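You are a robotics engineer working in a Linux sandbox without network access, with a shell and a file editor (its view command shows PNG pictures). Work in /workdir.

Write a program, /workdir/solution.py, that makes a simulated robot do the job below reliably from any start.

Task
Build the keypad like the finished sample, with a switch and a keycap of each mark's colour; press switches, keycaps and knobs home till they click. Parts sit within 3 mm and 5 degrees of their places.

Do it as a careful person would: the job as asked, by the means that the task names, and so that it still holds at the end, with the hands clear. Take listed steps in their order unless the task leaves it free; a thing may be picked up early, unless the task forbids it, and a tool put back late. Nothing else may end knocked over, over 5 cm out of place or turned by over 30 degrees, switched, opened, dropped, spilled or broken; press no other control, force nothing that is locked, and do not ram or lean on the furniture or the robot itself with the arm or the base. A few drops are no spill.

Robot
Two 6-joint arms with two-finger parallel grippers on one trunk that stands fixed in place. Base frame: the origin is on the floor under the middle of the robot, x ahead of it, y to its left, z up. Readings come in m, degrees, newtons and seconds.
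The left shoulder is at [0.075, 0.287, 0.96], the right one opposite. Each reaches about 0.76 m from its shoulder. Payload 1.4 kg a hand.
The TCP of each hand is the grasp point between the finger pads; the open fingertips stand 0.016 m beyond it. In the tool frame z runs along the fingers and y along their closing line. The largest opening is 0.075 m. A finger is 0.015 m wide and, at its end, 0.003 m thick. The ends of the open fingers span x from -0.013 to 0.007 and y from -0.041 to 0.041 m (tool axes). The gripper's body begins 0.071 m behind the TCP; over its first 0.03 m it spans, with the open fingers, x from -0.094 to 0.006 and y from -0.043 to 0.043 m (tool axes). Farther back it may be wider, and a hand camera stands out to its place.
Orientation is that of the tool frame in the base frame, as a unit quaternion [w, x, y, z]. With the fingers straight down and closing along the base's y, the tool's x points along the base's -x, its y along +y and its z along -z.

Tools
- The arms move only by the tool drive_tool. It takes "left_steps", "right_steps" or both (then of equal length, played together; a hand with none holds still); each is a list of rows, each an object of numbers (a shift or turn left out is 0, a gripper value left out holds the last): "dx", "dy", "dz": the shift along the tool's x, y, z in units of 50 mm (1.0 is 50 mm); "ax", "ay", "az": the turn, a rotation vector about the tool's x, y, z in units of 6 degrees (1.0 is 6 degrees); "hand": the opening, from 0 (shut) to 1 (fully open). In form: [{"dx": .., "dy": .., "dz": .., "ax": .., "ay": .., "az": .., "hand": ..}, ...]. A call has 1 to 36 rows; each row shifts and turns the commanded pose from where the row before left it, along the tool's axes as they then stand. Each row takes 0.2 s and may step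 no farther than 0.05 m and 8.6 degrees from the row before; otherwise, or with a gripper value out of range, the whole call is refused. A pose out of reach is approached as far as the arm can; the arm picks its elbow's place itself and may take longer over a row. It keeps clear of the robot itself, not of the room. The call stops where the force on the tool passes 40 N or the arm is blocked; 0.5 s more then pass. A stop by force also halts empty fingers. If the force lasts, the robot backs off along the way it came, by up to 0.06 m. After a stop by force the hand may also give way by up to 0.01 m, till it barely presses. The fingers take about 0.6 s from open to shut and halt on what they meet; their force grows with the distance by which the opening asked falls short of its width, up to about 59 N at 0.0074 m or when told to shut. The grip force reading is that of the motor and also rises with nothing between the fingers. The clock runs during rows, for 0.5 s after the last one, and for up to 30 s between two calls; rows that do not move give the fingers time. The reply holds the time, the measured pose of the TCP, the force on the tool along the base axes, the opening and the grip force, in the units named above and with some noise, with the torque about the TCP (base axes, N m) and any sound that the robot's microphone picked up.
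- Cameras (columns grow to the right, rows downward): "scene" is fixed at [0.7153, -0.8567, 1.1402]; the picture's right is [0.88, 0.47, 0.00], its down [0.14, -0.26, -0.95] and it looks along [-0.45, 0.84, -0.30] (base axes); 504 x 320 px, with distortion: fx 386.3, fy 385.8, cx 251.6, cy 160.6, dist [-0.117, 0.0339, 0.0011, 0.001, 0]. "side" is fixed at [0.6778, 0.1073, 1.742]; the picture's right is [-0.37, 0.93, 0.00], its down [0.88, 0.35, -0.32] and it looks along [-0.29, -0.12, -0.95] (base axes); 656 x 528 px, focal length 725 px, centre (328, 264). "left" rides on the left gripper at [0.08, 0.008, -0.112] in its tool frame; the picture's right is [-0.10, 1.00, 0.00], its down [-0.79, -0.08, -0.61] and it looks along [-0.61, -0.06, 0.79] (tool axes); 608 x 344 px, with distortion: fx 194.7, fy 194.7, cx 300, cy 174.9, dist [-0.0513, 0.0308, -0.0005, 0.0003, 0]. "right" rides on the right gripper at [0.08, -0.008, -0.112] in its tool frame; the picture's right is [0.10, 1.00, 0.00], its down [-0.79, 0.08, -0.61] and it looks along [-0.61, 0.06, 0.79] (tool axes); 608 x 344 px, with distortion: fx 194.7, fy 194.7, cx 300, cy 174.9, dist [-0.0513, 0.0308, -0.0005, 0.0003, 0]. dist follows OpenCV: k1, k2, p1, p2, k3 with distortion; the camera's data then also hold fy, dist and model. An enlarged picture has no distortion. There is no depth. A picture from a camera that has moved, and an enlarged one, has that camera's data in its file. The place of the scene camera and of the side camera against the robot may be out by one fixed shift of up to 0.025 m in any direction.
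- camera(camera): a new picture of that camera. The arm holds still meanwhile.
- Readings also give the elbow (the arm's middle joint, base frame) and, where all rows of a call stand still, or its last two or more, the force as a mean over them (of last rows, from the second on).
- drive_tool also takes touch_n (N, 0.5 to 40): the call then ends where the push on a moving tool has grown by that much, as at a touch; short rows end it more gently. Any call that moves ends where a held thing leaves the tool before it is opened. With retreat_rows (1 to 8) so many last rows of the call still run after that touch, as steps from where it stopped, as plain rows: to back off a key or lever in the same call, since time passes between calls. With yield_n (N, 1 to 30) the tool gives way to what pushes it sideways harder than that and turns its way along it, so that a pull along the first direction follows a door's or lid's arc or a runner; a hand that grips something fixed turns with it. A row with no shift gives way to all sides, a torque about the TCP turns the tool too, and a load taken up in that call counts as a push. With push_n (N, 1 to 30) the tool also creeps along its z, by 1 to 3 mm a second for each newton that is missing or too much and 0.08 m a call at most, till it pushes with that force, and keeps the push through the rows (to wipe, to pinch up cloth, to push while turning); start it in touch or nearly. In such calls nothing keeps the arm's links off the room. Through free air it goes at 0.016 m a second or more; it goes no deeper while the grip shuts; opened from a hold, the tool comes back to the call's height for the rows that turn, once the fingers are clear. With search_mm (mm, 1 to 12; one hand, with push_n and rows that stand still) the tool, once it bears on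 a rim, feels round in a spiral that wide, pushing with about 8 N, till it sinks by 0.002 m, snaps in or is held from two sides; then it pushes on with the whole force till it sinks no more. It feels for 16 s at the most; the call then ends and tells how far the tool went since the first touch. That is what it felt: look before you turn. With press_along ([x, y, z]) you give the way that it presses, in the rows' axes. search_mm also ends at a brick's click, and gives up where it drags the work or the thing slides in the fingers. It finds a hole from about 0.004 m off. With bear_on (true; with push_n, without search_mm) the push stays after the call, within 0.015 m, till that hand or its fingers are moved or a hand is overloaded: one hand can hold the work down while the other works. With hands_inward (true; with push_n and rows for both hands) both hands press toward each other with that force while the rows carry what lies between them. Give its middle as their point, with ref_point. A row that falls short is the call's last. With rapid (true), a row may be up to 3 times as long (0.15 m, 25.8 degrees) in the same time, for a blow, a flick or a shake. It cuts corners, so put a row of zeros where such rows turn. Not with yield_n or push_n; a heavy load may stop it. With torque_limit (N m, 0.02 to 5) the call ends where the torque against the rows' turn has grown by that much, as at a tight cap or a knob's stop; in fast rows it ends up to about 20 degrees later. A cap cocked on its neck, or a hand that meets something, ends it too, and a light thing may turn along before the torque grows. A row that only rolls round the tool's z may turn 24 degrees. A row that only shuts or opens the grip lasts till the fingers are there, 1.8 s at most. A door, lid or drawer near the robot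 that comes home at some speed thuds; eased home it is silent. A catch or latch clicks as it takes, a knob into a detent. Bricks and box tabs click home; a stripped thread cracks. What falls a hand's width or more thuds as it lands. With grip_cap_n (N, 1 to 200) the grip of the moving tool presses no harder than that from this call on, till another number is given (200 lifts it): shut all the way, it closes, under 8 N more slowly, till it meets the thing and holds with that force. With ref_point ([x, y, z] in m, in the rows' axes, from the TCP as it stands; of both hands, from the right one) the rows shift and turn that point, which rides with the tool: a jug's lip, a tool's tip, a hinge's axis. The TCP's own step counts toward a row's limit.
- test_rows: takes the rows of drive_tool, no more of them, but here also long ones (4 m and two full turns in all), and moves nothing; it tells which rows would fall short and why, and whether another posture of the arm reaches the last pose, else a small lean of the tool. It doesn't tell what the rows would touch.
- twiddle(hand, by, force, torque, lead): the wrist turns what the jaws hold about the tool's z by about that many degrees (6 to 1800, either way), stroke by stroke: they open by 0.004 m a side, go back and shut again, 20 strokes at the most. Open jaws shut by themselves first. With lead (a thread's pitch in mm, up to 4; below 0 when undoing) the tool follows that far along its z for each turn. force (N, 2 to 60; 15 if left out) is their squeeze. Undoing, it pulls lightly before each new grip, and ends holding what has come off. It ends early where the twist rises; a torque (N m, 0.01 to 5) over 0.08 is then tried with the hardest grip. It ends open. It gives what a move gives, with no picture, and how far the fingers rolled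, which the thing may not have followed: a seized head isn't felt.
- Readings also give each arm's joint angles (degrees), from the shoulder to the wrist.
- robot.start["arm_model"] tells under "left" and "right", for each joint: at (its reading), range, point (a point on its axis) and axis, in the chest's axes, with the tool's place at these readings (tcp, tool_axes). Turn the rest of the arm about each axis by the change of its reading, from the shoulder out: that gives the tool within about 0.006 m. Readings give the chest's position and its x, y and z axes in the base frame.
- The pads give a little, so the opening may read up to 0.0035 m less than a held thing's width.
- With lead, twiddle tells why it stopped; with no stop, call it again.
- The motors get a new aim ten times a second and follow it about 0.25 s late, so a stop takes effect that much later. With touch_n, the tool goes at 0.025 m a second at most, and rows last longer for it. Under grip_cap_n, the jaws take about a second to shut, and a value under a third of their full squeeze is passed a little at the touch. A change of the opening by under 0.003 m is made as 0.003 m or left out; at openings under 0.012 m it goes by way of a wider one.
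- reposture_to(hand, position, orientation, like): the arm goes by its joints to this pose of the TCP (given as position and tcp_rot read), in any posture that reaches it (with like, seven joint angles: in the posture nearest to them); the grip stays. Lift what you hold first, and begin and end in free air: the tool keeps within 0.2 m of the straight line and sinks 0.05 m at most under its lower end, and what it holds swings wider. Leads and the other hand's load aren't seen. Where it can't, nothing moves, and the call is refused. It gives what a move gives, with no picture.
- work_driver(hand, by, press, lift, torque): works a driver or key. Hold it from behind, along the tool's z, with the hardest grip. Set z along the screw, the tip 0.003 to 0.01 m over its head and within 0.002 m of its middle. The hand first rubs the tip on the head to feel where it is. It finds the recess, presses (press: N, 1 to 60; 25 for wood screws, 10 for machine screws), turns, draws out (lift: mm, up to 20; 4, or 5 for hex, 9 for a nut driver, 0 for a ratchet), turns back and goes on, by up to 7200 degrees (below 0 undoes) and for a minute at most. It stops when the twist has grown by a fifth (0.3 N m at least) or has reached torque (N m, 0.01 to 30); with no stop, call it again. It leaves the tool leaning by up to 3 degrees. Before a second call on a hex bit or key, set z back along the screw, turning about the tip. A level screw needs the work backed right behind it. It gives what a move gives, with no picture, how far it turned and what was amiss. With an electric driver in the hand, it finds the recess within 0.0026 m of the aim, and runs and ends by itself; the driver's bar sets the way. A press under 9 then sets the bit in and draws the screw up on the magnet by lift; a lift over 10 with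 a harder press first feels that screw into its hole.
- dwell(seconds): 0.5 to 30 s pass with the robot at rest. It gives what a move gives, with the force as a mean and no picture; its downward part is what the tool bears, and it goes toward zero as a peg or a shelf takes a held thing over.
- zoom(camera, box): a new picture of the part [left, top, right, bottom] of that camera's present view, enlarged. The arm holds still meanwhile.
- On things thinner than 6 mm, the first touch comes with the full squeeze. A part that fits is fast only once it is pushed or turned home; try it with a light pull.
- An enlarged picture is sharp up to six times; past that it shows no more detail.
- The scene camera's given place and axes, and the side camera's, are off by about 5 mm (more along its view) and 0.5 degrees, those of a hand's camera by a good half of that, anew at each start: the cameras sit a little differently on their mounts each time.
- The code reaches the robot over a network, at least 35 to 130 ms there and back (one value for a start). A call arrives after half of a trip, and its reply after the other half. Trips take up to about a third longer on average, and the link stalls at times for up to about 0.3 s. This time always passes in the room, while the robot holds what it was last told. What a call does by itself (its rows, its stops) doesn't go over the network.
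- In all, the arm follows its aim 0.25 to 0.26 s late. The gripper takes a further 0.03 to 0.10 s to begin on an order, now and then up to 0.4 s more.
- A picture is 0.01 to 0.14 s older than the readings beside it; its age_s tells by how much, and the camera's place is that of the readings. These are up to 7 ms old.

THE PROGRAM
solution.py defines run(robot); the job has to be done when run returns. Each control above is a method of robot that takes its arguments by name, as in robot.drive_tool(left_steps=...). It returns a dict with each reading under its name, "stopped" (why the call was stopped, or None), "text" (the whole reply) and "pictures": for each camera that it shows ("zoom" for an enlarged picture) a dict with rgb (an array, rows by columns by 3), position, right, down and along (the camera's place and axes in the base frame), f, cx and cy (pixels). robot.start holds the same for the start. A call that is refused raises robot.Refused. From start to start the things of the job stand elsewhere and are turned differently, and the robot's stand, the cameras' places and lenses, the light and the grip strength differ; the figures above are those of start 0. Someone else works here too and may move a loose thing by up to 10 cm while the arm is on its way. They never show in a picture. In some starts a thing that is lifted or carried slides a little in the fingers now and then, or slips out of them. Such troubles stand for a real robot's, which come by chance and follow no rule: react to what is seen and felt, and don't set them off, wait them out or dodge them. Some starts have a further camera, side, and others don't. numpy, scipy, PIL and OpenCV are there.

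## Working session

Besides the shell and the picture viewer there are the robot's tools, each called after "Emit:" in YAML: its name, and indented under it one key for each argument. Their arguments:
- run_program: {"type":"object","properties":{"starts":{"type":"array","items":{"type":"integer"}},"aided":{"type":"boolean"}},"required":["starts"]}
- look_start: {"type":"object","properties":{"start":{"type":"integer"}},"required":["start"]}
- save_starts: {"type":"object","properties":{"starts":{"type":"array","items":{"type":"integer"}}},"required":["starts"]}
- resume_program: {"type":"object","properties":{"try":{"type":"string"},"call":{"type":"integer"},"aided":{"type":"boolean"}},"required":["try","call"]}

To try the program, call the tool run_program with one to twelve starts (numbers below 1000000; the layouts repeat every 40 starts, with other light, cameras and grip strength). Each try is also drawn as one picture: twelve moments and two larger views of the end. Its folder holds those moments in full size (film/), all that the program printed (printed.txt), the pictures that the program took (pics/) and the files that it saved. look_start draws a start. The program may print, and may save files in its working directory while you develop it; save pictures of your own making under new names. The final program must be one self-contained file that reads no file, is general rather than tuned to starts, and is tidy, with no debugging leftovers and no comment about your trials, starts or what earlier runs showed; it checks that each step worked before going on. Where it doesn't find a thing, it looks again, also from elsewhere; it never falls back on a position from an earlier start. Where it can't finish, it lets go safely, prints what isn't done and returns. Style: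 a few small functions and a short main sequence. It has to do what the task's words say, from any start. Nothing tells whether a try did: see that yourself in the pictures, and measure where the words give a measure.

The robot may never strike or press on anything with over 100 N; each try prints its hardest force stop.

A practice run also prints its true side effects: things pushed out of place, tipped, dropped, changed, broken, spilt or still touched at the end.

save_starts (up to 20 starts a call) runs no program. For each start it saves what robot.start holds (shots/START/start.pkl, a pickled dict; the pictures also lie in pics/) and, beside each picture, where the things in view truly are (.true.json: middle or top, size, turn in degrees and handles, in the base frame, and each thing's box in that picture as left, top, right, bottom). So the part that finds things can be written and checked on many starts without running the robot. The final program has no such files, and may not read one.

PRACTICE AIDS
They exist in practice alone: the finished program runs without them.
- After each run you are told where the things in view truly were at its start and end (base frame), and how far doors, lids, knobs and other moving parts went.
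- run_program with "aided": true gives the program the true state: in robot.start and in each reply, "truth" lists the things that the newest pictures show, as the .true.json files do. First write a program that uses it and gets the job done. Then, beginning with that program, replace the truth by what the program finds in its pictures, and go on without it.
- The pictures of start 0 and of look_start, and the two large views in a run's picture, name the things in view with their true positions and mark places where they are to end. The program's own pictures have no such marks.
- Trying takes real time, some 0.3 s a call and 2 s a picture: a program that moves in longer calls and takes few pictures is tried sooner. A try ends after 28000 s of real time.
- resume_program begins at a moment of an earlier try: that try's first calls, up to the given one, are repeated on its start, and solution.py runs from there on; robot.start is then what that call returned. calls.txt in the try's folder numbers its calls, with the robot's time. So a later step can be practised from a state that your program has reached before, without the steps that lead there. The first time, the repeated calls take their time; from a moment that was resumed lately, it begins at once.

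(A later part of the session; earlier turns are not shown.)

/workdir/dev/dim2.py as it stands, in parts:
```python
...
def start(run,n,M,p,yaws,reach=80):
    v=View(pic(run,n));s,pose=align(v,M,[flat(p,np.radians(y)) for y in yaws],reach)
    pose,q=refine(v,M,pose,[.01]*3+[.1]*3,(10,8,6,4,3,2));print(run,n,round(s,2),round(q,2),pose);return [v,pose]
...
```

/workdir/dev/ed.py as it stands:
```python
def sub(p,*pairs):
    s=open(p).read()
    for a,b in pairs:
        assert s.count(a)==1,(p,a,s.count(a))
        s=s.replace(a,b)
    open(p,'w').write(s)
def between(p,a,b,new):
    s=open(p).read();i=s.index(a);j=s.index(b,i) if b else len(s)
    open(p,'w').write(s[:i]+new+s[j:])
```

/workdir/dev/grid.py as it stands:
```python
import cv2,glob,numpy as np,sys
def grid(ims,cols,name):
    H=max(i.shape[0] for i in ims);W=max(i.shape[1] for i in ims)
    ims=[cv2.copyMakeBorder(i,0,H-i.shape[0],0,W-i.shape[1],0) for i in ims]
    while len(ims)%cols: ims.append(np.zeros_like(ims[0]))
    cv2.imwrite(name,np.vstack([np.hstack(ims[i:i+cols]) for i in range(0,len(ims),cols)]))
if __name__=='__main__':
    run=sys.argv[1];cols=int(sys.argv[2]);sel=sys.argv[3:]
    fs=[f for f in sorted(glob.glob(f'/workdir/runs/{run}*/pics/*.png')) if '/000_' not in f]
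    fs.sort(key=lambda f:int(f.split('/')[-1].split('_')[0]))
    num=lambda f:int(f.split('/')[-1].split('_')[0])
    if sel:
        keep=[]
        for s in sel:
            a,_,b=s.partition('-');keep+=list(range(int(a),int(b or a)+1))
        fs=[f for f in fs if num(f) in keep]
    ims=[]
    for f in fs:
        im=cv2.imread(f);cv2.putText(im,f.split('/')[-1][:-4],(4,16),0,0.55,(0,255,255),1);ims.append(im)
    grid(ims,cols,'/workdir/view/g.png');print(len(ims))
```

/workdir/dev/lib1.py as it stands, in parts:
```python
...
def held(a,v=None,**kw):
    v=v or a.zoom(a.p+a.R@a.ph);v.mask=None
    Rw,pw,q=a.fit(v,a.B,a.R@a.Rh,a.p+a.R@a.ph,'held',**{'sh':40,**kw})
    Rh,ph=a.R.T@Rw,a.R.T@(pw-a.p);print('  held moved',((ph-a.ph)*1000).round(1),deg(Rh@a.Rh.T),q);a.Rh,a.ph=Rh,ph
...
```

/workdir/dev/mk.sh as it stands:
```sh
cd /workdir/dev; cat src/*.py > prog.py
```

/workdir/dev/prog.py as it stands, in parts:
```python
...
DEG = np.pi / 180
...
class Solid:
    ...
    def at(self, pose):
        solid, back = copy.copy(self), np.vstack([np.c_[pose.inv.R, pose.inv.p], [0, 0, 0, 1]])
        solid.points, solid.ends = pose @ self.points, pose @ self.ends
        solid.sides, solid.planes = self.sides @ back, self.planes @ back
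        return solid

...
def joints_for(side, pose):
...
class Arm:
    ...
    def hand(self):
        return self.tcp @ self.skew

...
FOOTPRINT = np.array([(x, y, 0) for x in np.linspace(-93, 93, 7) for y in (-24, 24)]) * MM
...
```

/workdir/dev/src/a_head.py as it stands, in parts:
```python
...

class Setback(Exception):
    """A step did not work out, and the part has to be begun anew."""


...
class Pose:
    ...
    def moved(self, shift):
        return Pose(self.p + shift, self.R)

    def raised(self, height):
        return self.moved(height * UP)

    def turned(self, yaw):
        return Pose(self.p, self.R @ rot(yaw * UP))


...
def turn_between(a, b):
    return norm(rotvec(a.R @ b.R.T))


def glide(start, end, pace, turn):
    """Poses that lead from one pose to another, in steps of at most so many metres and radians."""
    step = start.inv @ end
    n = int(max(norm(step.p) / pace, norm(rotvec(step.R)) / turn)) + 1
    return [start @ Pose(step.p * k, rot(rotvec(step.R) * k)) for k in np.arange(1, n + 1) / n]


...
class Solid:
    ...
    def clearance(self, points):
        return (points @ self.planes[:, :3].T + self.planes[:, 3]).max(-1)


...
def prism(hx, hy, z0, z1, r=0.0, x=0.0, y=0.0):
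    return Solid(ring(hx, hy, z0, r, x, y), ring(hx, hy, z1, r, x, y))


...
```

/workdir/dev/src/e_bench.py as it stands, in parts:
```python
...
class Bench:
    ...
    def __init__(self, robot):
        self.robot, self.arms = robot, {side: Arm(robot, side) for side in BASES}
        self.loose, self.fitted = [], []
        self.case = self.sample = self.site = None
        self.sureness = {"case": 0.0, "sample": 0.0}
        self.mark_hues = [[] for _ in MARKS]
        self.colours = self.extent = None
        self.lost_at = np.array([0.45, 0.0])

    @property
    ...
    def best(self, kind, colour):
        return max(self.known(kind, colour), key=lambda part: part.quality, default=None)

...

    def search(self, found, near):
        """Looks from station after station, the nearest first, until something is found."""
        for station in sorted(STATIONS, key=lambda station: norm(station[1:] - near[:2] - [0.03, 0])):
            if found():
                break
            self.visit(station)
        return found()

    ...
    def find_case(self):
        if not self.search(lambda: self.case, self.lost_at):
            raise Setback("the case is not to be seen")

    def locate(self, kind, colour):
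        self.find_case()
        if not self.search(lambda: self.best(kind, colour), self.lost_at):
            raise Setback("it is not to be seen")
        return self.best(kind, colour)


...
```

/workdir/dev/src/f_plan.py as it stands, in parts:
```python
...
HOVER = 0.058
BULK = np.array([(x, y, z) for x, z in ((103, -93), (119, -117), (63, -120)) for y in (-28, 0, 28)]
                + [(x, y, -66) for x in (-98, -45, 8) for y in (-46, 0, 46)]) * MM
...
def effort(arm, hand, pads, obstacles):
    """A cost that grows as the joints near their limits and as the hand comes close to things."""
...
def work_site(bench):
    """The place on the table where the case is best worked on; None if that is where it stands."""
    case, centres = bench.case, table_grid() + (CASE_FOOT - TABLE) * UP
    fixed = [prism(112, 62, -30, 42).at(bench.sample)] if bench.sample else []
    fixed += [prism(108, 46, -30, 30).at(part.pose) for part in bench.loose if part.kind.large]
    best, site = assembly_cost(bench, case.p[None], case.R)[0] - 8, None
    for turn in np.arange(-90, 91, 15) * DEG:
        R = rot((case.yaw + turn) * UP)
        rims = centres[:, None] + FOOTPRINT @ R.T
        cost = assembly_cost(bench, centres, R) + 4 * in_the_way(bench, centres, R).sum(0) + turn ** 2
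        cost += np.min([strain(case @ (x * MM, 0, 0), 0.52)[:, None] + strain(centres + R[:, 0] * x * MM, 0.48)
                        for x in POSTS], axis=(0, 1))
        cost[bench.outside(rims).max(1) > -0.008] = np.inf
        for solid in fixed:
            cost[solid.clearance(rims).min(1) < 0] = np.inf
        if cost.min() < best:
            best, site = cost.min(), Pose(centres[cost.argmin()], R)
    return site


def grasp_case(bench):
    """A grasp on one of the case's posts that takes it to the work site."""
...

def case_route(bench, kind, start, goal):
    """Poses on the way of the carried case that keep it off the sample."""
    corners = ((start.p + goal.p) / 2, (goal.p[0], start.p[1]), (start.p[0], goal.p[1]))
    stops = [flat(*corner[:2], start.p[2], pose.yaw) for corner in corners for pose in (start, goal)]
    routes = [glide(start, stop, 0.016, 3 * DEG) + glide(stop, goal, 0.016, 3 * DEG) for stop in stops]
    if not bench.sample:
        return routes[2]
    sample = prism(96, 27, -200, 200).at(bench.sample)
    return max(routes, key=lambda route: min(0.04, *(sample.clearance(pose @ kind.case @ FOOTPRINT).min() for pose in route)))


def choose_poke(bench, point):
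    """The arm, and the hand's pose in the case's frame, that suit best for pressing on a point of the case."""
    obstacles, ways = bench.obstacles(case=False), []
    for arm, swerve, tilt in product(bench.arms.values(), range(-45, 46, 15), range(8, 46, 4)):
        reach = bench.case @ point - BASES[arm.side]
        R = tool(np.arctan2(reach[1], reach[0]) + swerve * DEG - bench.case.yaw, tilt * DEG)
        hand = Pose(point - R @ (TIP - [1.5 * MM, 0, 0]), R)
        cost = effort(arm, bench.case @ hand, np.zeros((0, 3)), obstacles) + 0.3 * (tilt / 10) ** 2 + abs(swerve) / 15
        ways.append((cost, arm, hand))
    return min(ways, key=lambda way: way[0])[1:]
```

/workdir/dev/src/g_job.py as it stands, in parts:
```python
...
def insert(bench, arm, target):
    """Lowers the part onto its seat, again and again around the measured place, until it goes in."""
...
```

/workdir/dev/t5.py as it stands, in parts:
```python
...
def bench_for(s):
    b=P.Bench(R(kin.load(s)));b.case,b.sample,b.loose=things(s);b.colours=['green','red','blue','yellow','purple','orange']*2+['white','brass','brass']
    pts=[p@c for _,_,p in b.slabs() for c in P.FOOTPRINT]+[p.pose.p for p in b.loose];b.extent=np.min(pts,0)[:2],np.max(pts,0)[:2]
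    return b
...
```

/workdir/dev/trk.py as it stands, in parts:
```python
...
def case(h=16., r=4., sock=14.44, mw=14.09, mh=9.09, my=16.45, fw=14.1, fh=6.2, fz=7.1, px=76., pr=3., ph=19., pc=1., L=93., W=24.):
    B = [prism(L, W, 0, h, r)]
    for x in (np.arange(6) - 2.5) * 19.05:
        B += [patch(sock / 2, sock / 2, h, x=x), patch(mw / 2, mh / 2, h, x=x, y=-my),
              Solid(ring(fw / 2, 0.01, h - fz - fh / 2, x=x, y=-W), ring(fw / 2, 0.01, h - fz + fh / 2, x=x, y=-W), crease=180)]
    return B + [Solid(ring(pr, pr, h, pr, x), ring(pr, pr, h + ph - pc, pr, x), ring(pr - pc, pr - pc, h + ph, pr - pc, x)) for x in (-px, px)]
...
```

```bash
cd /workdir/dev/src; cat g_job.py; cat ../t5.py ../lay.py ../show.py
```

```text
# ---------------------------------------------------------------- taking a part

def close_in(bench, plan):
    """Goes over a part until a look from there bears out the part and the grasp that is planned for it."""
    arm = None
    for visit in range(7):
        grasp = plan()
        part, hover = grasp.part, (grasp.pose @ grasp.hand).raised(HOVER)
        in_sight = grasp.arm is arm and apart(hover, arm.hand) < 0.05 and part.quality > 0.45
        in_sight = in_sight and (visit > 2 or turn_between(hover, arm.hand) < 35 * DEG)
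        arm = bench.use(grasp.arm.side)
        arm.travel(hover, opening_for(part.kind))
        if in_sight:
            return grasp
        bench.lost_at = part.pose.p
        if part.kind.case:
            see_case(bench, arm, bench.case.inv @ part.pose.p, wide=True)
            continue
        view = arm.look(part.pose.p, 1.7 if part.kind.large else 2.2)
        bench.loose.remove(part)
        if part.kind is BEZEL:
            pose, quality = track(view, BEZEL.shape, part.pose, 0.035, 8)
            if quality > 0.5:
                bench.note(Part(BEZEL, part.colour, arm.level(pose) @ pose, quality))
        else:
            bench.scan_parts(view, afresh=True)
    raise Setback("it is not where it was seen")


def take(bench, grasp):
    """Closes the fingers on a part, once the camera shows it between them as planned."""
    arm, part, kind, pose = grasp.arm, grasp.part, grasp.part.kind, grasp.pose
    bench.loose = [other for other in bench.loose if other is not part
                   and (kind is KNOB or other not in bench.known(kind, part.colour))]
    for step in range(7):
        arm.approach((pose @ grasp.hand).raised(0.016 if step == 0 else 0))
        arm.learn(0.8 if step == 0 else 0.5)
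        view = arm.look(pose @ [0, 0, kind.grip + 3 * MM], 2 if kind.large else 6)
        guesses = [pose] if step or kind is KNOB else [pose.turned(k * DEG) for k in (-4, -2, 0, 2, 4)]
        guess = view.align(kind.shape, guesses, int((0.009 if step == 0 else 0.004) * view.scale(pose.p)))
        pose, quality = view.refine(kind.shape, flat(*guess.p, guess.yaw), 0.01, doubt(kind), (12, 8, 6, 4, 3, 2))
        if quality < 0.35:
            raise Setback("it is not where it was seen")
        miss = np.abs((pose.inv @ arm.hand).p - grasp.hand.p)
        if step and np.all(miss < np.array([1.5, 2.5, 0.55 if kind.turns == 4 else 1.0]) * MM * (0.85 + 0.15 * step)):
            break
    else:
        raise Setback("the hand does not get round it")
    held, part.pose = arm.hand.inv @ pose, flat(*pose.p, pose.yaw)
    arm.grip(0)
    if not -3.8 * MM < arm.opening - kind.width < 2 * MM:
        arm.grip(opening_for(kind))
        raise Setback("the fingers missed it")
    arm.holding = part
    arm.held = arm.gripped = Pose(held.p * [1, 0, 1], rot(np.cross(held.R[:, 1], [0, 1, 0])) @ held.R)


def let_go(arm, by):
    arm.holding = None
    arm.grip(arm.opening + by)
    arm.rise()


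def put_down(bench, arm, pose):
    part = arm.holding
    if part.kind.case:
        carry_case(bench, arm, pose)
    else:
        arm.travel(flat(*pose.p[:2], TABLE + HOVER, pose.yaw) @ arm.held.inv)
    arm.lift(-HOVER - 0.014, pace=0.007)
    pose = arm.hand @ arm.held
    if part.kind.case:
        bench.case = flat(*pose.p, pose.yaw) @ part.kind.case
    else:
        bench.note(Part(part.kind, part.colour, flat(*pose.p[:2], TABLE, pose.yaw), 1.0))
    let_go(arm, 0.012)


def carry_case(bench, arm, goal):
    """Carries the case slowly and level, just above the parts on the table."""
    case, height = arm.holding, arm.holding.pose.p[2] + 0.042
    arm.lift(height + 0.01 - (arm.hand @ arm.held).p[2], pace=0.007)
    see_held(arm, arm.look(arm.hand @ arm.held @ case.kind.case.p, 1.8))
    start, height = arm.hand @ arm.held, height + arm.aim.p[2] - arm.tcp.p[2]
    route = case_route(bench, case.kind, *(flat(*pose.p[:2], height, pose.yaw) for pose in (start, goal)))
    if not arm.drive([pose @ arm.held.inv @ arm.skew.inv for pose in route]):
        raise Setback("the arm is blocked")
    see_held(arm, arm.look(arm.hand @ arm.held @ case.kind.case.p, 1.8))


def move(bench, plan):
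    """Takes a part, and sets it down again if the plan is for a stop on the table."""
    grasp = close_in(bench, plan)
    take(bench, grasp)
    if grasp.stop:
        put_down(bench, grasp.arm, grasp.target)
    return grasp


def fetch(bench, kind, colour, seat):
    """Gets a part into the hand that is to fit it. Returns that arm and the part's pose in the case."""
    for stops in range(3):
        grasp = move(bench, lambda: choose_grasp(bench, bench.locate(kind, colour), seat, may_stop=stops < 2))
        if not grasp.stop:
            return grasp.arm, grasp.target


def clear_site(bench):
    """A grasp that takes one of the parts off the work site."""
    parts = blockers(bench)
    if not parts:
        raise Setback("the place is empty after all")
    return grasp_aside(bench, max(parts, key=lambda part: part.quality), nearest_side(bench.site.p))


def blockers(bench):
    return [part for part, there in zip(bench.loose, in_the_way(bench, bench.site.p, bench.site.R)) if there]


def draw_case_near(bench):
    """Carries the case to where the arms can work on it upright and press hard, after clearing that place."""
    checked = None
    for _ in range(14):
        with setbacks(bench, "case"):
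            bench.find_case()
            bench.site = site = work_site(bench)
            if not site:
                return
            if not checked or apart(site, checked) > 0.05:
                bench.visit((nearest_side(site.p), site.p[0] + 0.03, site.p[1]))
                checked = site
            elif blockers(bench):
                move(bench, lambda: clear_site(bench))
            else:
                checked = None
                arm = move(bench, lambda: grasp_case(bench)).arm
                arm.grip(0.05)
                see_case(bench, arm, bench.case.inv @ arm.hand.p * [0.5, 0, 0], wide=True)
    bench.site = None


# ---------------------------------------------------------------- fitting a part

FORCES = (9, 16, 22, 28)


def see_held(arm, view):
    """Measures how the part lies in the fingers, in which it may have slid."""
    kind, prior = arm.holding.kind, arm.hand @ arm.gripped
    pose, quality = view.refine(kind.shape, prior, 0.4 * MM, 0.5 * DEG, (4, 3, 2))
    if quality < 0.5:
        pivot = arm.hand @ Pose(TIP)
        guesses = [pivot @ Pose(R=rot([0, k * DEG, 0])) @ pivot.inv @ prior for k in range(-24, 25, 3)]
        guess = view.align(kind.shape, guesses, int(0.008 * view.scale(prior.p)))
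        slid, better = view.refine(kind.shape, guess, 2 * MM, np.array([0.5, 2, 0.5]) * DEG)
        if better > max(quality + 0.15, 0.6):
            pose, arm.gripped = slid, arm.hand.inv @ slid
    arm.held = arm.hand.inv @ pose
    view.screens += placed(FRAME if kind is BEZEL else kind.shape, pose)


def see_case(bench, arm, point, wide=False):
    """Measures the case's pose, and that of the part in the hand, in a picture around a point of the case."""
    hidden = bool(arm.holding) and arm.holding.kind is BEZEL
    view = arm.look(bench.case @ point, 1.8 if wide or hidden else 4)
    if arm.holding:
        see_held(arm, view)
    if wide:
        pose, quality = track(view, bench.keypad, bench.case, 0.032, 8)
    else:
        pose, quality = track(view, bench.keypad, bench.case, 0.005, sway=(0.03 if hidden else 1.5) * DEG)
    wrong = [hue_gap(hue, HUES[colour]) > 25 for hue, colour in zip(mark_hues(view, pose), bench.colours)]
    if quality < 0.35 or wide and not hidden and sum(wrong) > 2 and len(bench.fitted) < len(SOCKETS):
        if not wide:
            return see_case(bench, arm, point, wide=True)
        bench.lose_case()
        raise Setback("the case is not where it was seen")
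    fix = arm.level(pose) if wide else Pose()
    view.pose, view.screens, bench.case = fix @ view.pose, placed(view.screens, fix), fix @ pose
    return view


def insert(bench, arm, target):
    """Lowers the part onto its seat, again and again around the measured place, until it goes in."""
    kind = arm.holding.kind
    sight = target @ [-0.02 if kind is BEZEL else 0, 0, kind.rim]
    inside = kind.rim - (3 * MM if kind.rim > 0.01 else 1.4 * MM)

    def lower(height, ahead=0.0):
        arm.approach((bench.case @ target @ Pose((ahead, 0, height))) @ arm.held.inv)

    def offset():
        if ((bench.case @ target).inv @ arm.hand @ arm.held).p[2] > inside - 3 * MM:
            see_case(bench, arm, sight)
        return ((bench.case @ target).inv @ arm.hand @ arm.held).p

    aside = Pose((0, 0.045 if kind is BEZEL else 0, max(kind.rim + 0.024, 0.05 - kind.home)))
    arm.travel(bench.case @ target @ aside @ arm.held.inv)
    see_case(bench, arm, target.p, wide=True)
    for height, gain in ((0.013, 0.8), (0.005, 0.5)):
        lower(kind.rim + height)
        arm.learn(gain)
        offset()
    for ahead in (0, 0, -1, 1, 0, -1, 1, -2, 2, 0, -3, 3):
        lower(kind.rim - kind.plunge, ahead * MM)
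        miss = offset()
        if miss[2] > inside:
            arm.learn(0.4, touching=True)
            if norm(miss[:2]) < 1.6 * MM or miss[2] < kind.rim - 0.3 * MM:
                arm.press(3.5, rub=0.003)
                miss = offset()
        if miss[2] < inside and norm(miss[:2]) < 3 * MM:
            arm.lift(-max(0.0, miss[2]) - 2 * MM, pace=0.004)
            return
    raise Setback("it does not go in")


def press_until_click(arm, before, forces):
    for newtons in forces:
        if arm.clicks == before:
            arm.press(newtons)


def set_in(bench, kind, colour, seat):
    """Fetches a part, presses it into its seat and lets go. Returns the arm and the part's pose in the case."""
    arm, target = fetch(bench, kind, colour, seat)
    before = arm.clicks
    insert(bench, arm, target)
    press_until_click(arm, before, {SWITCH: (9, 14), BEZEL: (4,)}.get(kind, FORCES))
    let_go(arm, 0.004 if kind.turns == 4 else 0.01)
    arm.grip(FULL_OPENING if kind is BEZEL else 0.04)
    return arm, target


def inspect(bench, arm, kind, target):
    """The pose of a part against its seat, or None if it is not there."""
    if kind is BEZEL:
        pose, quality = track(arm.look(bench.case @ target.p, 1.8), kind.shape, bench.case @ target, 0.005)
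        return (bench.case @ target).inv @ pose if quality > 0.5 else None
    view = see_case(bench, arm, target.p)
    tall = [solid for other, pose in bench.fitted if other in (KEYCAP, KNOB) for solid in placed(other.shape, pose)]
    view.screens += placed(tall + CASE[:1], bench.case)
    seat = bench.case @ target
    fits = [view.refine(kind.shape, seat.raised(height * MM), np.array([0.5, 0.5, 2]) * MM, doubt(kind), (6, 4, 3, 2))
            for height in (0, 1.5, 4, 8)]
    pose, quality = max(fits, key=lambda fit: fit[1])
    return seat.inv @ pose if quality > 0.4 else None


def poke(bench, kind, target):
    """Presses a part home with the closed fingertips. Returns the arm that did."""
    top = target.p + kind.height * UP
    arm, hand = choose_poke(bench, top)
    bench.use(arm.side).travel((bench.case @ hand).raised(0.04), 0)
    see_case(bench, arm, top, wide=True)
    for height in (0.014, 0.007):
        arm.approach((bench.case @ hand).raised(height))
        arm.learn(0.7)
        see_case(bench, arm, top)
    before = arm.clicks
    arm.approach((bench.case @ hand).raised(-0.003))
    press_until_click(arm, before, FORCES)
    arm.rise()
    arm.grip(0.04)
    return arm


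# ---------------------------------------------------------------- the job

@contextmanager
def setbacks(bench, subject):
    """Reports a setback, raises the hands and puts back what they hold, so that the step can be begun anew."""
    try:
        yield
    except (Setback, bench.robot.Refused) as setback:
        print(f"{subject}: {setback}")
        for arm in bench.arms.values():
            with suppress(Setback, bench.robot.Refused):
                if not arm.parked:
                    bench.lost_at = arm.hand.p
                    arm.rise()
                if arm.holding:
                    put_down(bench, bench.use(arm.side), arm.holding.pose)


def build(bench, kind, colour, seat):
    """Fits one part, beginning anew after a setback. True once it is home."""
    before, target, pokes = bench.clicks, None, 0
    for _ in range(8):
        with setbacks(bench, f"{colour} {kind.name}"):
            if target:
                bench.find_case()
                pokes, arm = pokes + 1, poke(bench, kind, target)
            else:
                arm, target = set_in(bench, kind, colour, seat)
            pose = inspect(bench, arm, kind, target)
            clicked = bench.clicks > before
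            if not pose and not clicked:
                target = None
                raise Setback("it is not in its seat")
            if clicked or not kind.clicks or pokes >= 3:
                bench.fitted.append((kind, target))
                return clicked or not kind.clicks
    return False


def supported(bench, kind, seat):
    """Whether the part that goes beneath one is there."""
    beneath = {KEYCAP: SWITCH, KNOB: BEZEL}.get(kind)
    return not beneath or any(other is beneath and (other.large or apart(pose, seat) < MM) for other, pose in bench.fitted)


def run(robot):
    bench = Bench(robot)
    with setbacks(bench, "Not done, the keypad"):
        survey(bench)
        draw_case_near(bench)
        for (kind, seat), colour in zip(SEATS, bench.colours):
            if not (supported(bench, kind, seat) and build(bench, kind, colour, seat)):
                print(f"Not done: {colour} {kind.name}")
    for arm in bench.arms.values():
        with setbacks(bench, f"{arm.side} arm"):
            bench.park(arm)
from lay import *
import time,sys
class R:
    def __init__(s,st): s.start=st
def bench_for(s):
    b=P.Bench(R(kin.load(s)));b.case,b.sample,b.loose=things(s);b.colours=['green','red','blue','yellow','purple','orange']*2+['white','brass','brass']
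    pts=[p@c for _,_,p in b.slabs() for c in P.FOOTPRINT]+[p.pose.p for p in b.loose];b.extent=np.min(pts,0)[:2],np.max(pts,0)[:2]
    return b
if __name__=='__main__':
  ims=[]
  for s in range(int(sys.argv[1]),int(sys.argv[2])):
    b=bench_for(s);t=time.time();b.site=P.work_site(b);t1=time.time()-t
    im=np.zeros((200,380,3),'u1');px=lambda p:(int((0.55-p[1])/0.0025),int((0.7-p[0])/0.0025))
    def rect(q,c): cv2.polylines(im,[np.array([px(q@k) for k in P.FOOTPRINT[[0,1,-1,-2]]])],True,c,1)
    rect(b.case,(128,128,128));rect(b.sample,(0,255,255))
    for p in b.loose:
        if p.kind is P.BEZEL: rect(p.pose,(255,255,255))
        else: cv2.circle(im,px(p.pose.p),4,{'switch':(255,100,0),'keycap':(0,200,0),'knob':(0,150,255)}[p.kind.name],-1)
    for B in P.BASES.values(): cv2.circle(im,px(B),int(.48/.0025),(60,60,60),1)
    o=f'{s}'
    if b.site:
        rect(b.site,(0,0,255));t=time.time();g=P.grasp_case(b);H=g.pose@g.hand;cv2.arrowedLine(im,px(g.pose@[-.05,0,0]),px(g.pose.p),(255,0,255));cv2.arrowedLine(im,px(g.target@[-.05,0,0]),px(g.target.p),(255,0,255))
        o+=f' n{len(P.blockers(b))} {g.arm.side[0]} c{g.cost:.0f} t{np.degrees(np.arctan2(g.hand.R[0,2],-g.hand.R[2,2])):.0f} A{P.assembly_cost(b,b.case.p[None],b.case.R)[0]:.0f}>{P.assembly_cost(b,b.site.p[None],b.site.R)[0]:.0f}'
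    cv2.putText(im,o,(3,14),0,.5,(255,255,255));cv2.rectangle(im,(0,0),(379,199),(80,80,80));ims.append(im)
  print(t1,time.time()-t)
  from grid import grid;grid(ims,5,'/workdir/view/g.png')
import numpy as np,kin,prog as P,pickle,os,cv2
from scipy.spatial.transform import Rotation
def view(p): return P.View(p,P.Pose(p['position'],Rotation.from_matrix(np.array([p['right'],p['down'],p['along']]).T).as_matrix()))
if not os.path.exists('/workdir/dev/samples2.pkl'):
    S={}
    for s in range(40):
        v=view(kin.load(s)['pictures']['side']);c=[t for t in kin.truth(s) if t['name']=='keypad case'][0]['centre']
        best=[]
        for x in (.37,.42,.47,.52,.57):
            for y in (.16,.21,.26,.31,.36):
                if np.hypot(x-c[0],y-c[1])<.1: continue
                p,q=P.track(v,P.SAMPLE,P.flat(x+.003,y,.752,-np.pi/2),.02)
                best.append((q*P.coloured(v,p),x,y))
        S[s]=max(best)
    pickle.dump(S,open('/workdir/dev/samples2.pkl','wb'))
S=pickle.load(open('/workdir/dev/samples2.pkl','rb'))
KINDS={'switch':P.SWITCH,'keycap':P.KEYCAP,'bezel':P.BEZEL,'knob':P.KNOB}
def things(s):
    out=[]
    for t in kin.truth(s):
        w=t['name'].split();pose=P.flat(*t['centre'][:2],P.TABLE,t['yaw']*P.DEG)
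        if w[-1]=='case': case=pose.raised(.002)
        else: out.append(P.Part(KINDS[w[-1]],'white' if w[-1]=='bezel' else w[0],pose,1.))
    return case,P.flat(S[s][1],S[s][2],.752,-np.pi/2),out
if __name__=='__main__':
    for s in range(40):
        case,sample,parts=things(s);xy=np.array([p.pose.p[:2] for p in parts])-sample.p[:2]
        print(s,np.round(S[s],2),xy.min(0).round(2),xy.max(0).round(2),end=' | ' if s%2==0 else '\n')
import cv2,glob,sys,os
from grid import grid
d=sorted(glob.glob('/workdir/runs/*'))[-1] if sys.argv[1]=='-' else glob.glob(f'/workdir/runs/{sys.argv[1]}*')[0]
cols=int(sys.argv[2]);fs=[]
for p in sys.argv[3:]: fs+=[f for f in sorted(glob.glob(d+'/'+p)) if '/000_' not in f or '000' in p]
ims=[]
for f in fs:
    im=cv2.imread(f);k=min(1,608/im.shape[1],346/im.shape[0])*float(os.environ.get('K',1));im=cv2.resize(im,None,fx=k,fy=k,interpolation=cv2.INTER_AREA)
    cv2.putText(im,f.split('/')[-1][:-4],(4,16),0,0.55,(0,255,255),1);ims.append(im)
grid(ims,cols,'/workdir/view/g.png');print(d,len(ims))
```

```bash
cd /workdir/dev; sh mk.sh; time python3 t5.py 0 40
```

```text
0.3919246196746826 1.2478725910186768
real	0m59.215s
user	0m57.563s
sys	0m1.554s
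```

View /workdir/view/g.png

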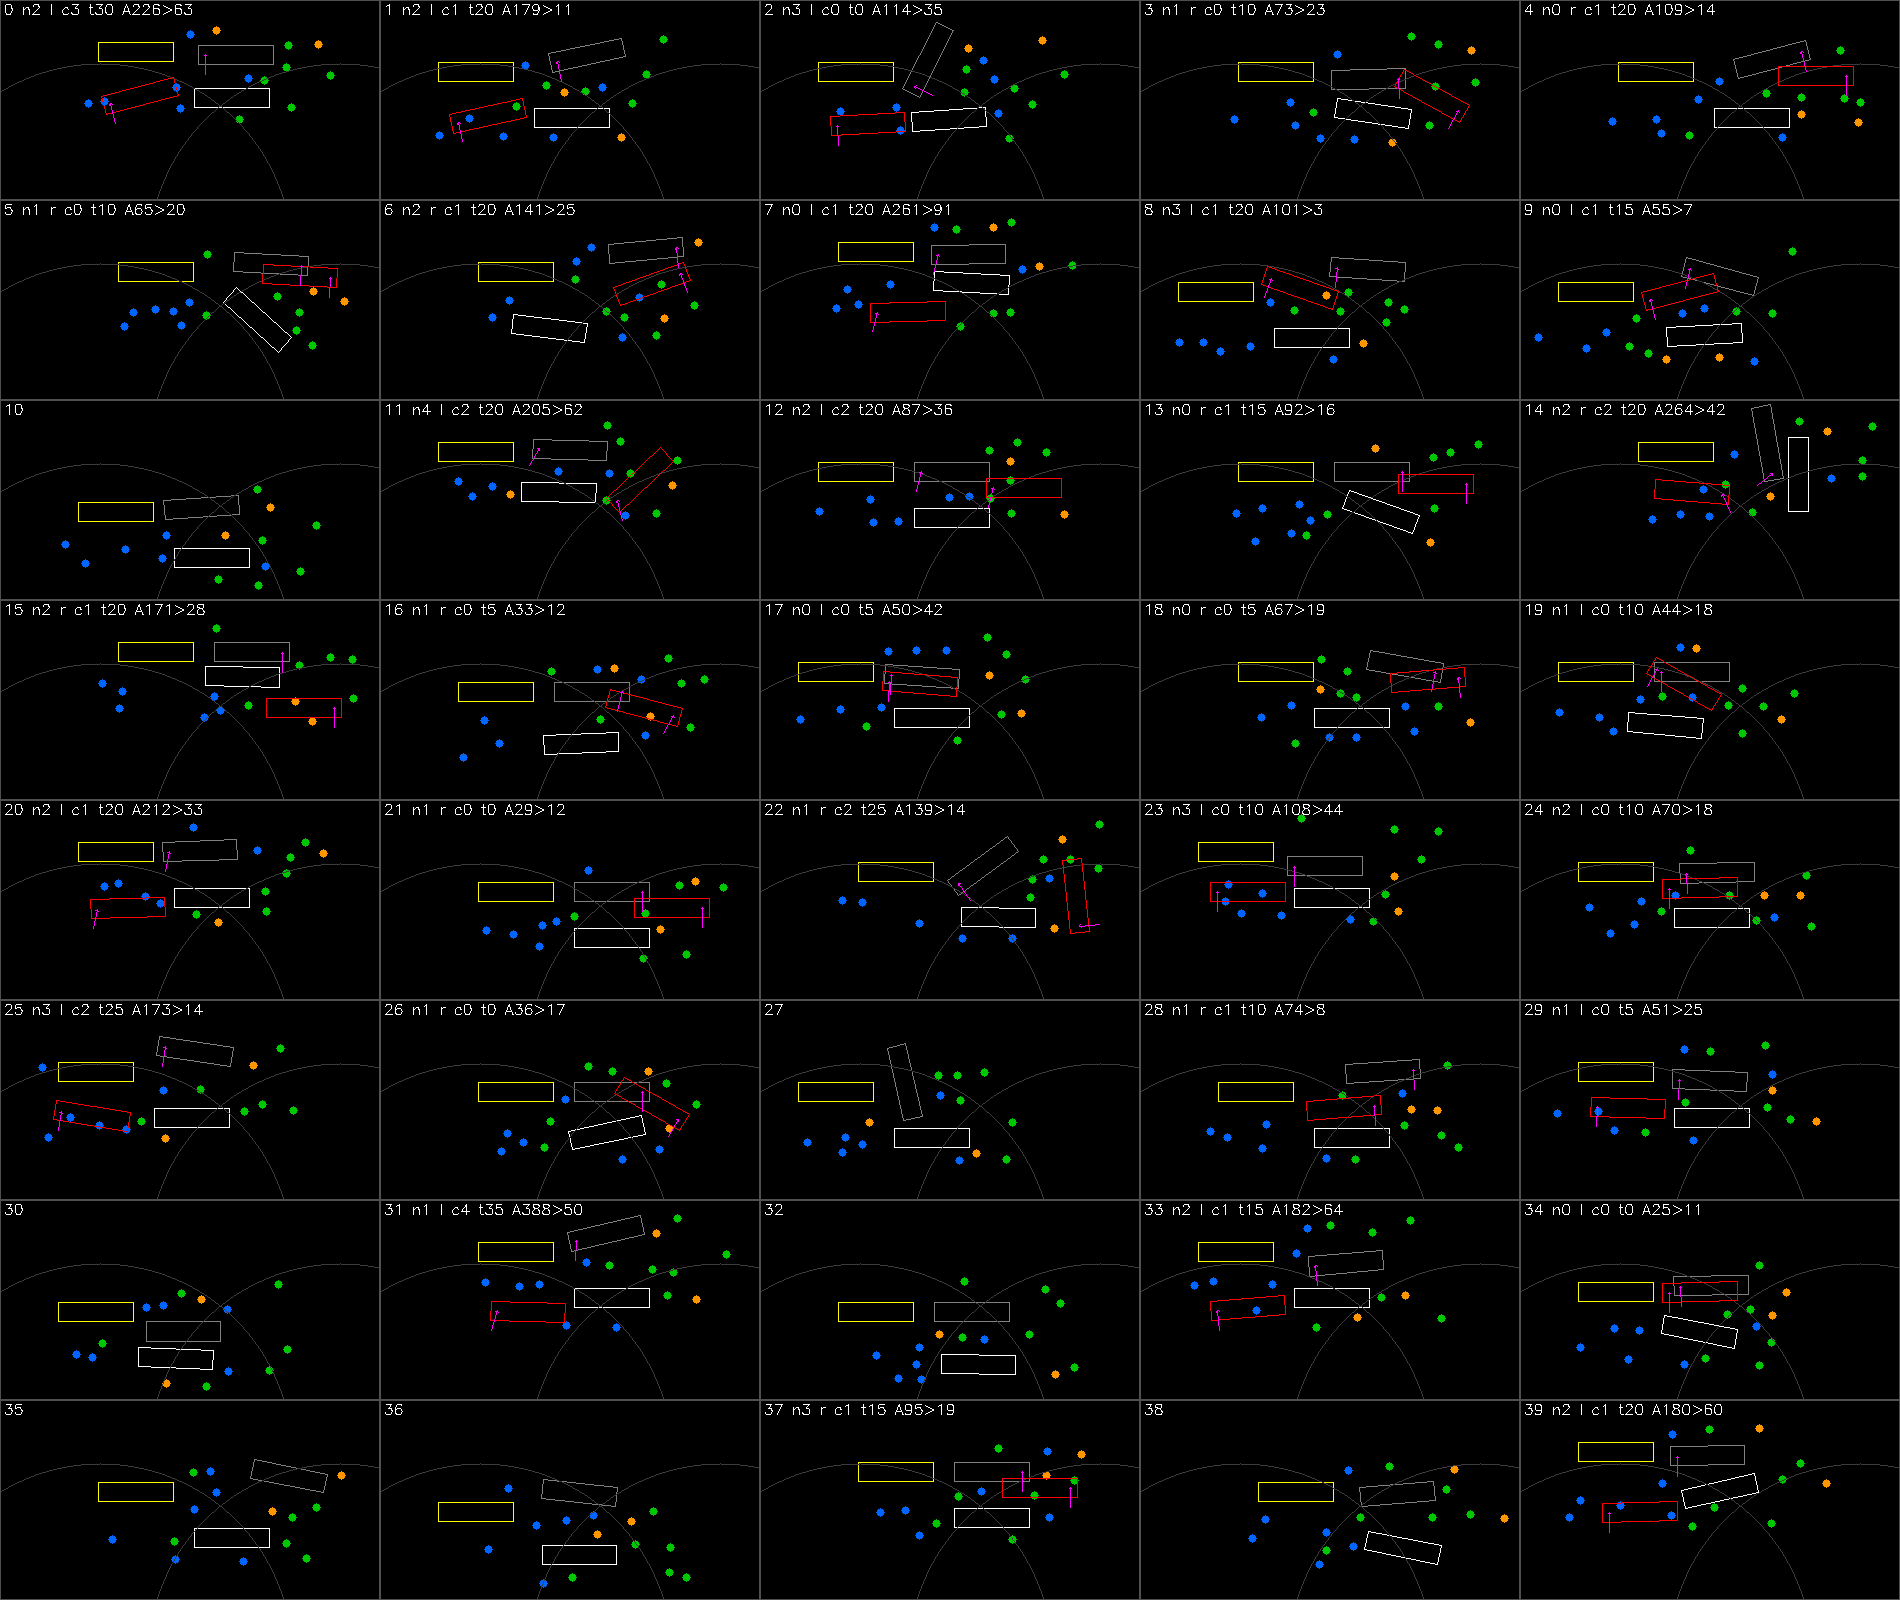

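```bash
cd /workdir/dev; cat > /tmp/e.py <<'EOF'
from ed import *
between('src/f_plan.py','def case_route(','def choose_poke(','''def case_route(bench, arm, start, goal):
    """Poses on the way of the carried case that are within reach and keep it off the sample."""
    def cost(route):
        rims = np.vstack([pose @ arm.holding.kind.case @ FOOTPRINT for pose in route])
        room = prism(96, 27, -200, 200).at(bench.sample).clearance(rims).min() if bench.sample else 1.0
        reach = max(effort(arm, pose @ arm.held.inv, NO_PADS, []) for pose in route[::3])
        return reach + 1000 * max(0.0, 0.035 - room) + 0.2 * len(route)

    middle = glide(start, goal, 1, 1e-9 + turn_between(start, goal) / 1.5)[0]
    stops = [Pose((start.p + goal.p) / 2 + [x, y, 0], pose.R)
             for x, y, pose in product((0, -0.05, -0.1), (0, -0.08, 0.08), (start, middle, goal))]
    return min((glide(start, stop, 0.016, 3 * DEG) + glide(stop, goal, 0.016, 3 * DEG) for stop in stops), key=cost)


''')
sub('src/f_plan.py',("""    middle = glide(start, goal, 1, 1e-9 + turn_between(start, goal) / 1.5)[0]
    stops = [Pose((start.p + goal.p) / 2 + [x, y, 0], pose.R)
             for x, y, pose in product((0, -0.05, -0.1), (0, -0.08, 0.08), (start, middle, goal))]
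""","""    middle, turn = Pose((start.p + goal.p) / 2, start.R), (start.inv @ goal).yaw
    stops = [middle.moved([x, y, 0]).turned(k * turn)
             for x, y, k in product((0, -0.05, -0.1), (0, -0.08, 0.08), (0, 0.5, 1))]
"""),("np.zeros((0, 3)), obstacles)","NO_PADS, obstacles)"),("BULK = np.array(","NO_PADS = np.zeros((0, 3))\nBULK = np.array("))
sub('src/g_job.py',("case_route(bench, case.kind, *","case_route(bench, arm, *"))
EOF
python3 /tmp/e.py 2>&1 || PYTHONPATH=. python3 /tmp/e.py; sh mk.sh
cat > t6.py <<'EOF'
from t5 import *
for s in map(int,sys.argv[1:]) if len(sys.argv)>1 else range(40):
    b=bench_for(s);b.site=P.work_site(b)
    if not b.site: continue
    g=P.grasp_case(b);arm=g.arm;arm.holding=g.part;arm.held=g.hand.inv
    t=time.time();r=P.case_route(b,arm,g.pose.raised(.042),g.target.raised(.042));t=time.time()-t
    rims=np.vstack([p@g.part.kind.case@P.FOOTPRINT for p in r])
    e=[P.effort(arm,p@g.hand,P.NO_PADS,[]) for p in r]
    print(s,len(r),f'room {P.prism(96,27,-200,200).at(b.sample).clearance(rims).min()*1000:.0f} effort {max(e):.1f} t{t:.1f}',end=' | ')
    if max(e)>10: print();print(np.array([P.joints_for(arm.side,p@g.hand)/P.DEG for p in r]).round(0))
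EOF
python3 t6.py
```

```text
Traceback (most recent call last):
  File "/tmp/e.py", line 1, in <module>
    from ed import *
ModuleNotFoundError: No module named 'ed'
0 21 room 36 effort 0.0 t0.1 | 1 22 room 38 effort 0.0 t0.1 | 2 22 room 27 effort 0.0 t0.1 | 3 12 room 54 effort 0.0 t0.1 | 4 8 room 111 effort 0.0 t0.1 | 5 6 room 110 effort 0.0 t0.0 | 6 6 room 136 effort 0.0 t0.1 | 7 16 room 35 effort 0.1 t0.1 | 8 12 room 18 effort 0.0 t0.1 | 9 10 room 18 effort 0.0 t0.1 | 11 20 room 48 effort 7.1 t0.1 | 12 12 room 66 effort 9.6 t0.1 | 13 12 room 64 effort 0.0 t0.1 | 14 26 room 21 effort 1.5 t0.1 | 15 12 room 62 effort 0.0 t0.1 | 16 10 room 63 effort 0.0 t0.1 | 17 2 room 20 effort 0.0 t0.0 | 18 9 room 137 effort 0.1 t0.1 | 19 10 room 31 effort 0.0 t0.1 | 20 22 room 17 effort 0.0 t0.1 | 21 10 room 66 effort 0.3 t0.1 | 22 20 room 47 effort 0.0 t0.1 | 23 21 room 29 effort 0.0 t0.1 | 24 4 room 21 effort 0.0 t0.0 | 25 26 room 27 effort 0.0 t0.1 | 26 10 room 59 effort 0.1 t0.1 | 28 13 room 30 effort 0.2 t0.1 | 29 22 room 36 effort 0.0 t0.1 | 31 24 room 27 effort 0.0 t0.1 | 33 19 room 42 effort 0.0 t0.1 | 34 7 room 21 effort 0.0 t0.1 | 37 8 room 66 effort 0.0 t0.1 | 39 17 room 35 effort 0.0 t0.1 | 
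```

```bash
cd /workdir/dev; export PYTHONPATH=.; python3 - <<'EOF'
from ed import *
sub('src/f_plan.py',("case.R)[0] - 8, None","case.R)[0] - 22, None"))
sub('src/e_bench.py',("""    def search(self, found, near):
        \"\"\"Looks from station after station, the nearest first, until something is found.\"\"\"
""","""    def search(self, found, near):
        \"\"\"Looks from station after station, the nearest first, until something is found.\"\"\"
"""))
sub('src/a_head.py',('''class Setback(Exception):
    """A step did not work out, and the part has to be begun anew."""
''','''class Setback(Exception):
    """A step did not work out, and the part has to be begun anew."""
'''))
sub('src/e_bench.py',("""        if not self.search(lambda: self.best(kind, colour), self.lost_at):
            raise Setback("it is not to be seen")
""","""        if not self.search(lambda: self.best(kind, colour), self.lost_at):
            self.vain_searches += 1
            raise Setback("it is not to be seen")
"""),("""        if not self.search(lambda: self.case, self.lost_at):
""","""        if not self.search(lambda: self.case, self.lost_at):
            self.vain_searches += 1
"""),("        self.lost_at = np.array([0.45, 0.0])\n","        self.lost_at, self.vain_searches = np.array([0.45, 0.0]), 0\n"))
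sub('src/g_job.py',("""    before, target, pokes = bench.clicks, None, 0
    for _ in range(8):
""","""    before, target, pokes, bench.vain_searches = bench.clicks, None, 0, 0
    for _ in range(8):
        if bench.vain_searches >= 2:
            break
"""))
EOF
sh mk.sh; cat > /workdir/solution.py <<'EOF'
import sys; sys.path.insert(0,'/workdir/dev')
import wrap
run=wrap.run
EOF
```

```text
(no output)
```

Emit:
run_program:
  starts: [10,31,1]

```text
start 10: the program ran to its end; ended at 1011 s after 562 calls; force stops 0; side effects: none; picture: runs/026_start10/film.png
truly, at the start (base frame, m): keypad case middle [0.431, 0.046, 0.768], turned 94.0 degrees; keypad bezel middle [0.305, 0.02, 0.754], turned -90.0 degrees; green key switch middle [0.303, 0.145, 0.758], turned 105.0 degrees; green keycap middle [0.385, -0.242, 0.755], turned -49.0 degrees; red key switch middle [0.327, 0.236, 0.758], turned -36.0 degrees; red keycap middle [0.349, -0.107, 0.755], turned -90.0 degrees; blue key switch middle [0.283, -0.114, 0.758], turned 57.0 degrees; blue keycap middle [0.237, -0.097, 0.755], turned -149.0 degrees; yellow key switch middle [0.292, 0.337, 0.758], turned 2.0 degrees; yellow keycap middle [0.477, -0.094, 0.755], turned 131.0 degrees; purple key switch middle [0.338, 0.387, 0.758], turned 98.0 degrees; purple keycap middle [0.25, 0.003, 0.755], turned -158.0 degrees; orange key switch middle [0.362, 0.133, 0.758], turned 162.0 degrees; orange keycap middle [0.27, -0.2, 0.755], turned -28.0 degrees; brass knob middle [0.432, -0.127, 0.758], turned -96.0 degrees; brass knob middle [0.362, -0.013, 0.758], turned -11.0 degrees
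truly, at the end (base frame, m): keypad case middle [0.431, 0.046, 0.768], turned 94.0 degrees; keypad bezel middle [0.432, 0.046, 0.77], turned -86.0 degrees; green key switch middle [0.435, -0.002, 0.769], turned 5.0 degrees; green keycap middle [0.435, -0.002, 0.777], turned 5.0 degrees; red key switch middle [0.433, 0.017, 0.769], turned -86.0 degrees; red keycap middle [0.433, 0.017, 0.777], turned -86.0 degrees; blue key switch middle [0.432, 0.036, 0.769], turned 4.0 degrees; blue keycap middle [0.432, 0.036, 0.777], turned 94.0 degrees; yellow key switch middle [0.43, 0.055, 0.769], turned -85.0 degrees; yellow keycap middle [0.43, 0.055, 0.777], turned -176.0 degrees; purple key switch middle [0.429, 0.074, 0.769], turned 4.0 degrees; purple keycap middle [0.429, 0.074, 0.777], turned 94.0 degrees; orange key switch middle [0.428, 0.093, 0.769], turned 94.0 degrees; orange keycap middle [0.428, 0.093, 0.777], turned -175.0 degrees; brass knob middle [0.425, 0.122, 0.782], turned -19.0 degrees; brass knob middle [0.437, -0.03, 0.782], turned 83.0 degrees
{'calls': 365, 'poke': 6, 'setbacks': {'orange keycap: the hand does not get round it': 3}, 'offaim': 2, 'relay': 2} real 622

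start 31: the program ran to its end; ended at 1150 s after 667 calls; force stops 0; side effects: none; picture: runs/026_start31/film.png
truly, at the start (base frame, m): keypad case middle [0.616, -0.015, 0.768], turned -77.0 degrees; keypad bezel middle [0.455, -0.03, 0.754], turned -90.0 degrees; green key switch middle [0.386, 0.085, 0.758], turned -104.0 degrees; green keycap middle [0.653, -0.193, 0.755], turned 92.0 degrees; red key switch middle [0.38, -0.042, 0.758], turned -91.0 degrees; red keycap middle [0.525, -0.13, 0.755], turned -12.0 degrees; blue key switch middle [0.493, 0.287, 0.758], turned -62.0 degrees; blue keycap middle [0.462, -0.168, 0.755], turned -16.0 degrees; yellow key switch middle [0.489, 0.151, 0.758], turned 82.0 degrees; yellow keycap middle [0.519, -0.184, 0.755], turned -13.0 degrees; purple key switch middle [0.483, 0.201, 0.758], turned -15.0 degrees; purple keycap middle [0.537, -0.024, 0.755], turned 176.0 degrees; orange key switch middle [0.544, 0.034, 0.758], turned -74.0 degrees; orange keycap middle [0.564, -0.316, 0.755], turned 74.0 degrees; brass knob middle [0.615, -0.142, 0.758], turned -47.0 degrees; brass knob middle [0.452, -0.241, 0.758], turned 41.0 degrees
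truly, at the end (base frame, m): keypad case middle [0.48, -0.255, 0.768], turned -166.0 degrees; keypad bezel middle [0.481, -0.255, 0.77], turned -166.0 degrees; green key switch middle [0.526, -0.243, 0.769], turned 13.0 degrees; green keycap middle [0.526, -0.243, 0.777], turned 14.0 degrees; red key switch middle [0.508, -0.248, 0.769], turned -76.0 degrees; red keycap middle [0.508, -0.248, 0.777], turned 14.0 degrees; blue key switch middle [0.489, -0.252, 0.769], turned 104.0 degrees; blue keycap middle [0.489, -0.252, 0.777], turned 13.0 degrees; yellow key switch middle [0.471, -0.257, 0.769], turned -76.0 degrees; yellow keycap middle [0.471, -0.257, 0.777], turned 13.0 degrees; purple key switch middle [0.452, -0.261, 0.769], turned -166.0 degrees; purple keycap middle [0.452, -0.261, 0.777], turned -166.0 degrees; orange key switch middle [0.434, -0.266, 0.769], turned -166.0 degrees; orange keycap middle [0.434, -0.266, 0.777], turned -166.0 degrees; brass knob middle [0.406, -0.273, 0.782], turned -168.0 degrees; brass knob middle [0.554, -0.236, 0.782], turned -165.0 degrees
{'calls': 450, 'relay': 12, 'poke': 7, 'setbacks': {}} real 687

start 1: the program ran to its end; ended at 1430 s after 694 calls; force stops 1, the hardest at 40 N; side effects: none; picture: runs/026_start1/film.png
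truly, at the start (base frame, m): keypad case middle [0.562, 0.032, 0.768], turned -78.0 degrees; keypad bezel middle [0.405, 0.07, 0.754], turned -90.0 degrees; green key switch middle [0.359, 0.242, 0.758], turned -105.0 degrees; green keycap middle [0.601, -0.159, 0.755], turned 135.0 degrees; red key switch middle [0.404, 0.327, 0.758], turned -60.0 degrees; red keycap middle [0.485, 0.135, 0.755], turned 115.0 degrees; blue key switch middle [0.482, -0.005, 0.758], turned 56.0 degrees; blue keycap middle [0.434, 0.21, 0.755], turned 73.0 degrees; yellow key switch middle [0.356, 0.117, 0.758], turned -78.0 degrees; yellow keycap middle [0.471, 0.036, 0.755], turned 120.0 degrees; purple key switch middle [0.537, 0.186, 0.758], turned -90.0 degrees; purple keycap middle [0.514, -0.116, 0.755], turned -35.0 degrees; orange key switch middle [0.36, 0.402, 0.758], turned -118.0 degrees; orange keycap middle [0.441, -0.08, 0.755], turned 59.0 degrees; brass knob middle [0.469, 0.089, 0.758], turned -150.0 degrees; brass knob middle [0.357, -0.054, 0.758], turned 29.0 degrees
truly, at the end (base frame, m): keypad case middle [0.417, 0.284, 0.768], turned -97.0 degrees; keypad bezel middle [0.417, 0.284, 0.77], turned -98.0 degrees; green key switch middle [0.423, 0.332, 0.769], turned 173.0 degrees; green keycap middle [0.423, 0.332, 0.777], turned 83.0 degrees; red key switch middle [0.421, 0.313, 0.769], turned 173.0 degrees; red keycap middle [0.421, 0.313, 0.777], turned 82.0 degrees; blue key switch middle [0.418, 0.294, 0.769], turned -7.0 degrees; blue keycap middle [0.418, 0.294, 0.777], turned -7.0 degrees; yellow key switch middle [0.416, 0.275, 0.769], turned 173.0 degrees; yellow keycap middle [0.416, 0.275, 0.777], turned -7.0 degrees; purple key switch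 middle [0.413, 0.256, 0.769], turned -99.0 degrees; purple keycap middle [0.413, 0.256, 0.777], turned 172.0 degrees; orange key switch middle [0.411, 0.237, 0.769], turned 171.0 degrees; orange keycap middle [0.441, -0.08, 0.755], turned 59.0 degrees; brass knob middle [0.407, 0.209, 0.782], turned -156.0 degrees; brass knob middle [0.427, 0.36, 0.782], turned 38.0 degrees
{'calls': 445, 'relay': 6, 'poke': 5, 'setbacks': {'orange keycap: it is not where it was seen': 1, 'orange keycap: the hand does not get round it': 1, 'orange keycap: it is not to be seen': 2, 'Not done: orange keycap': 1, 'white bezel: the hand does not get round it': 2}, 'offaim': 2, 'stops': 1} real 952
```

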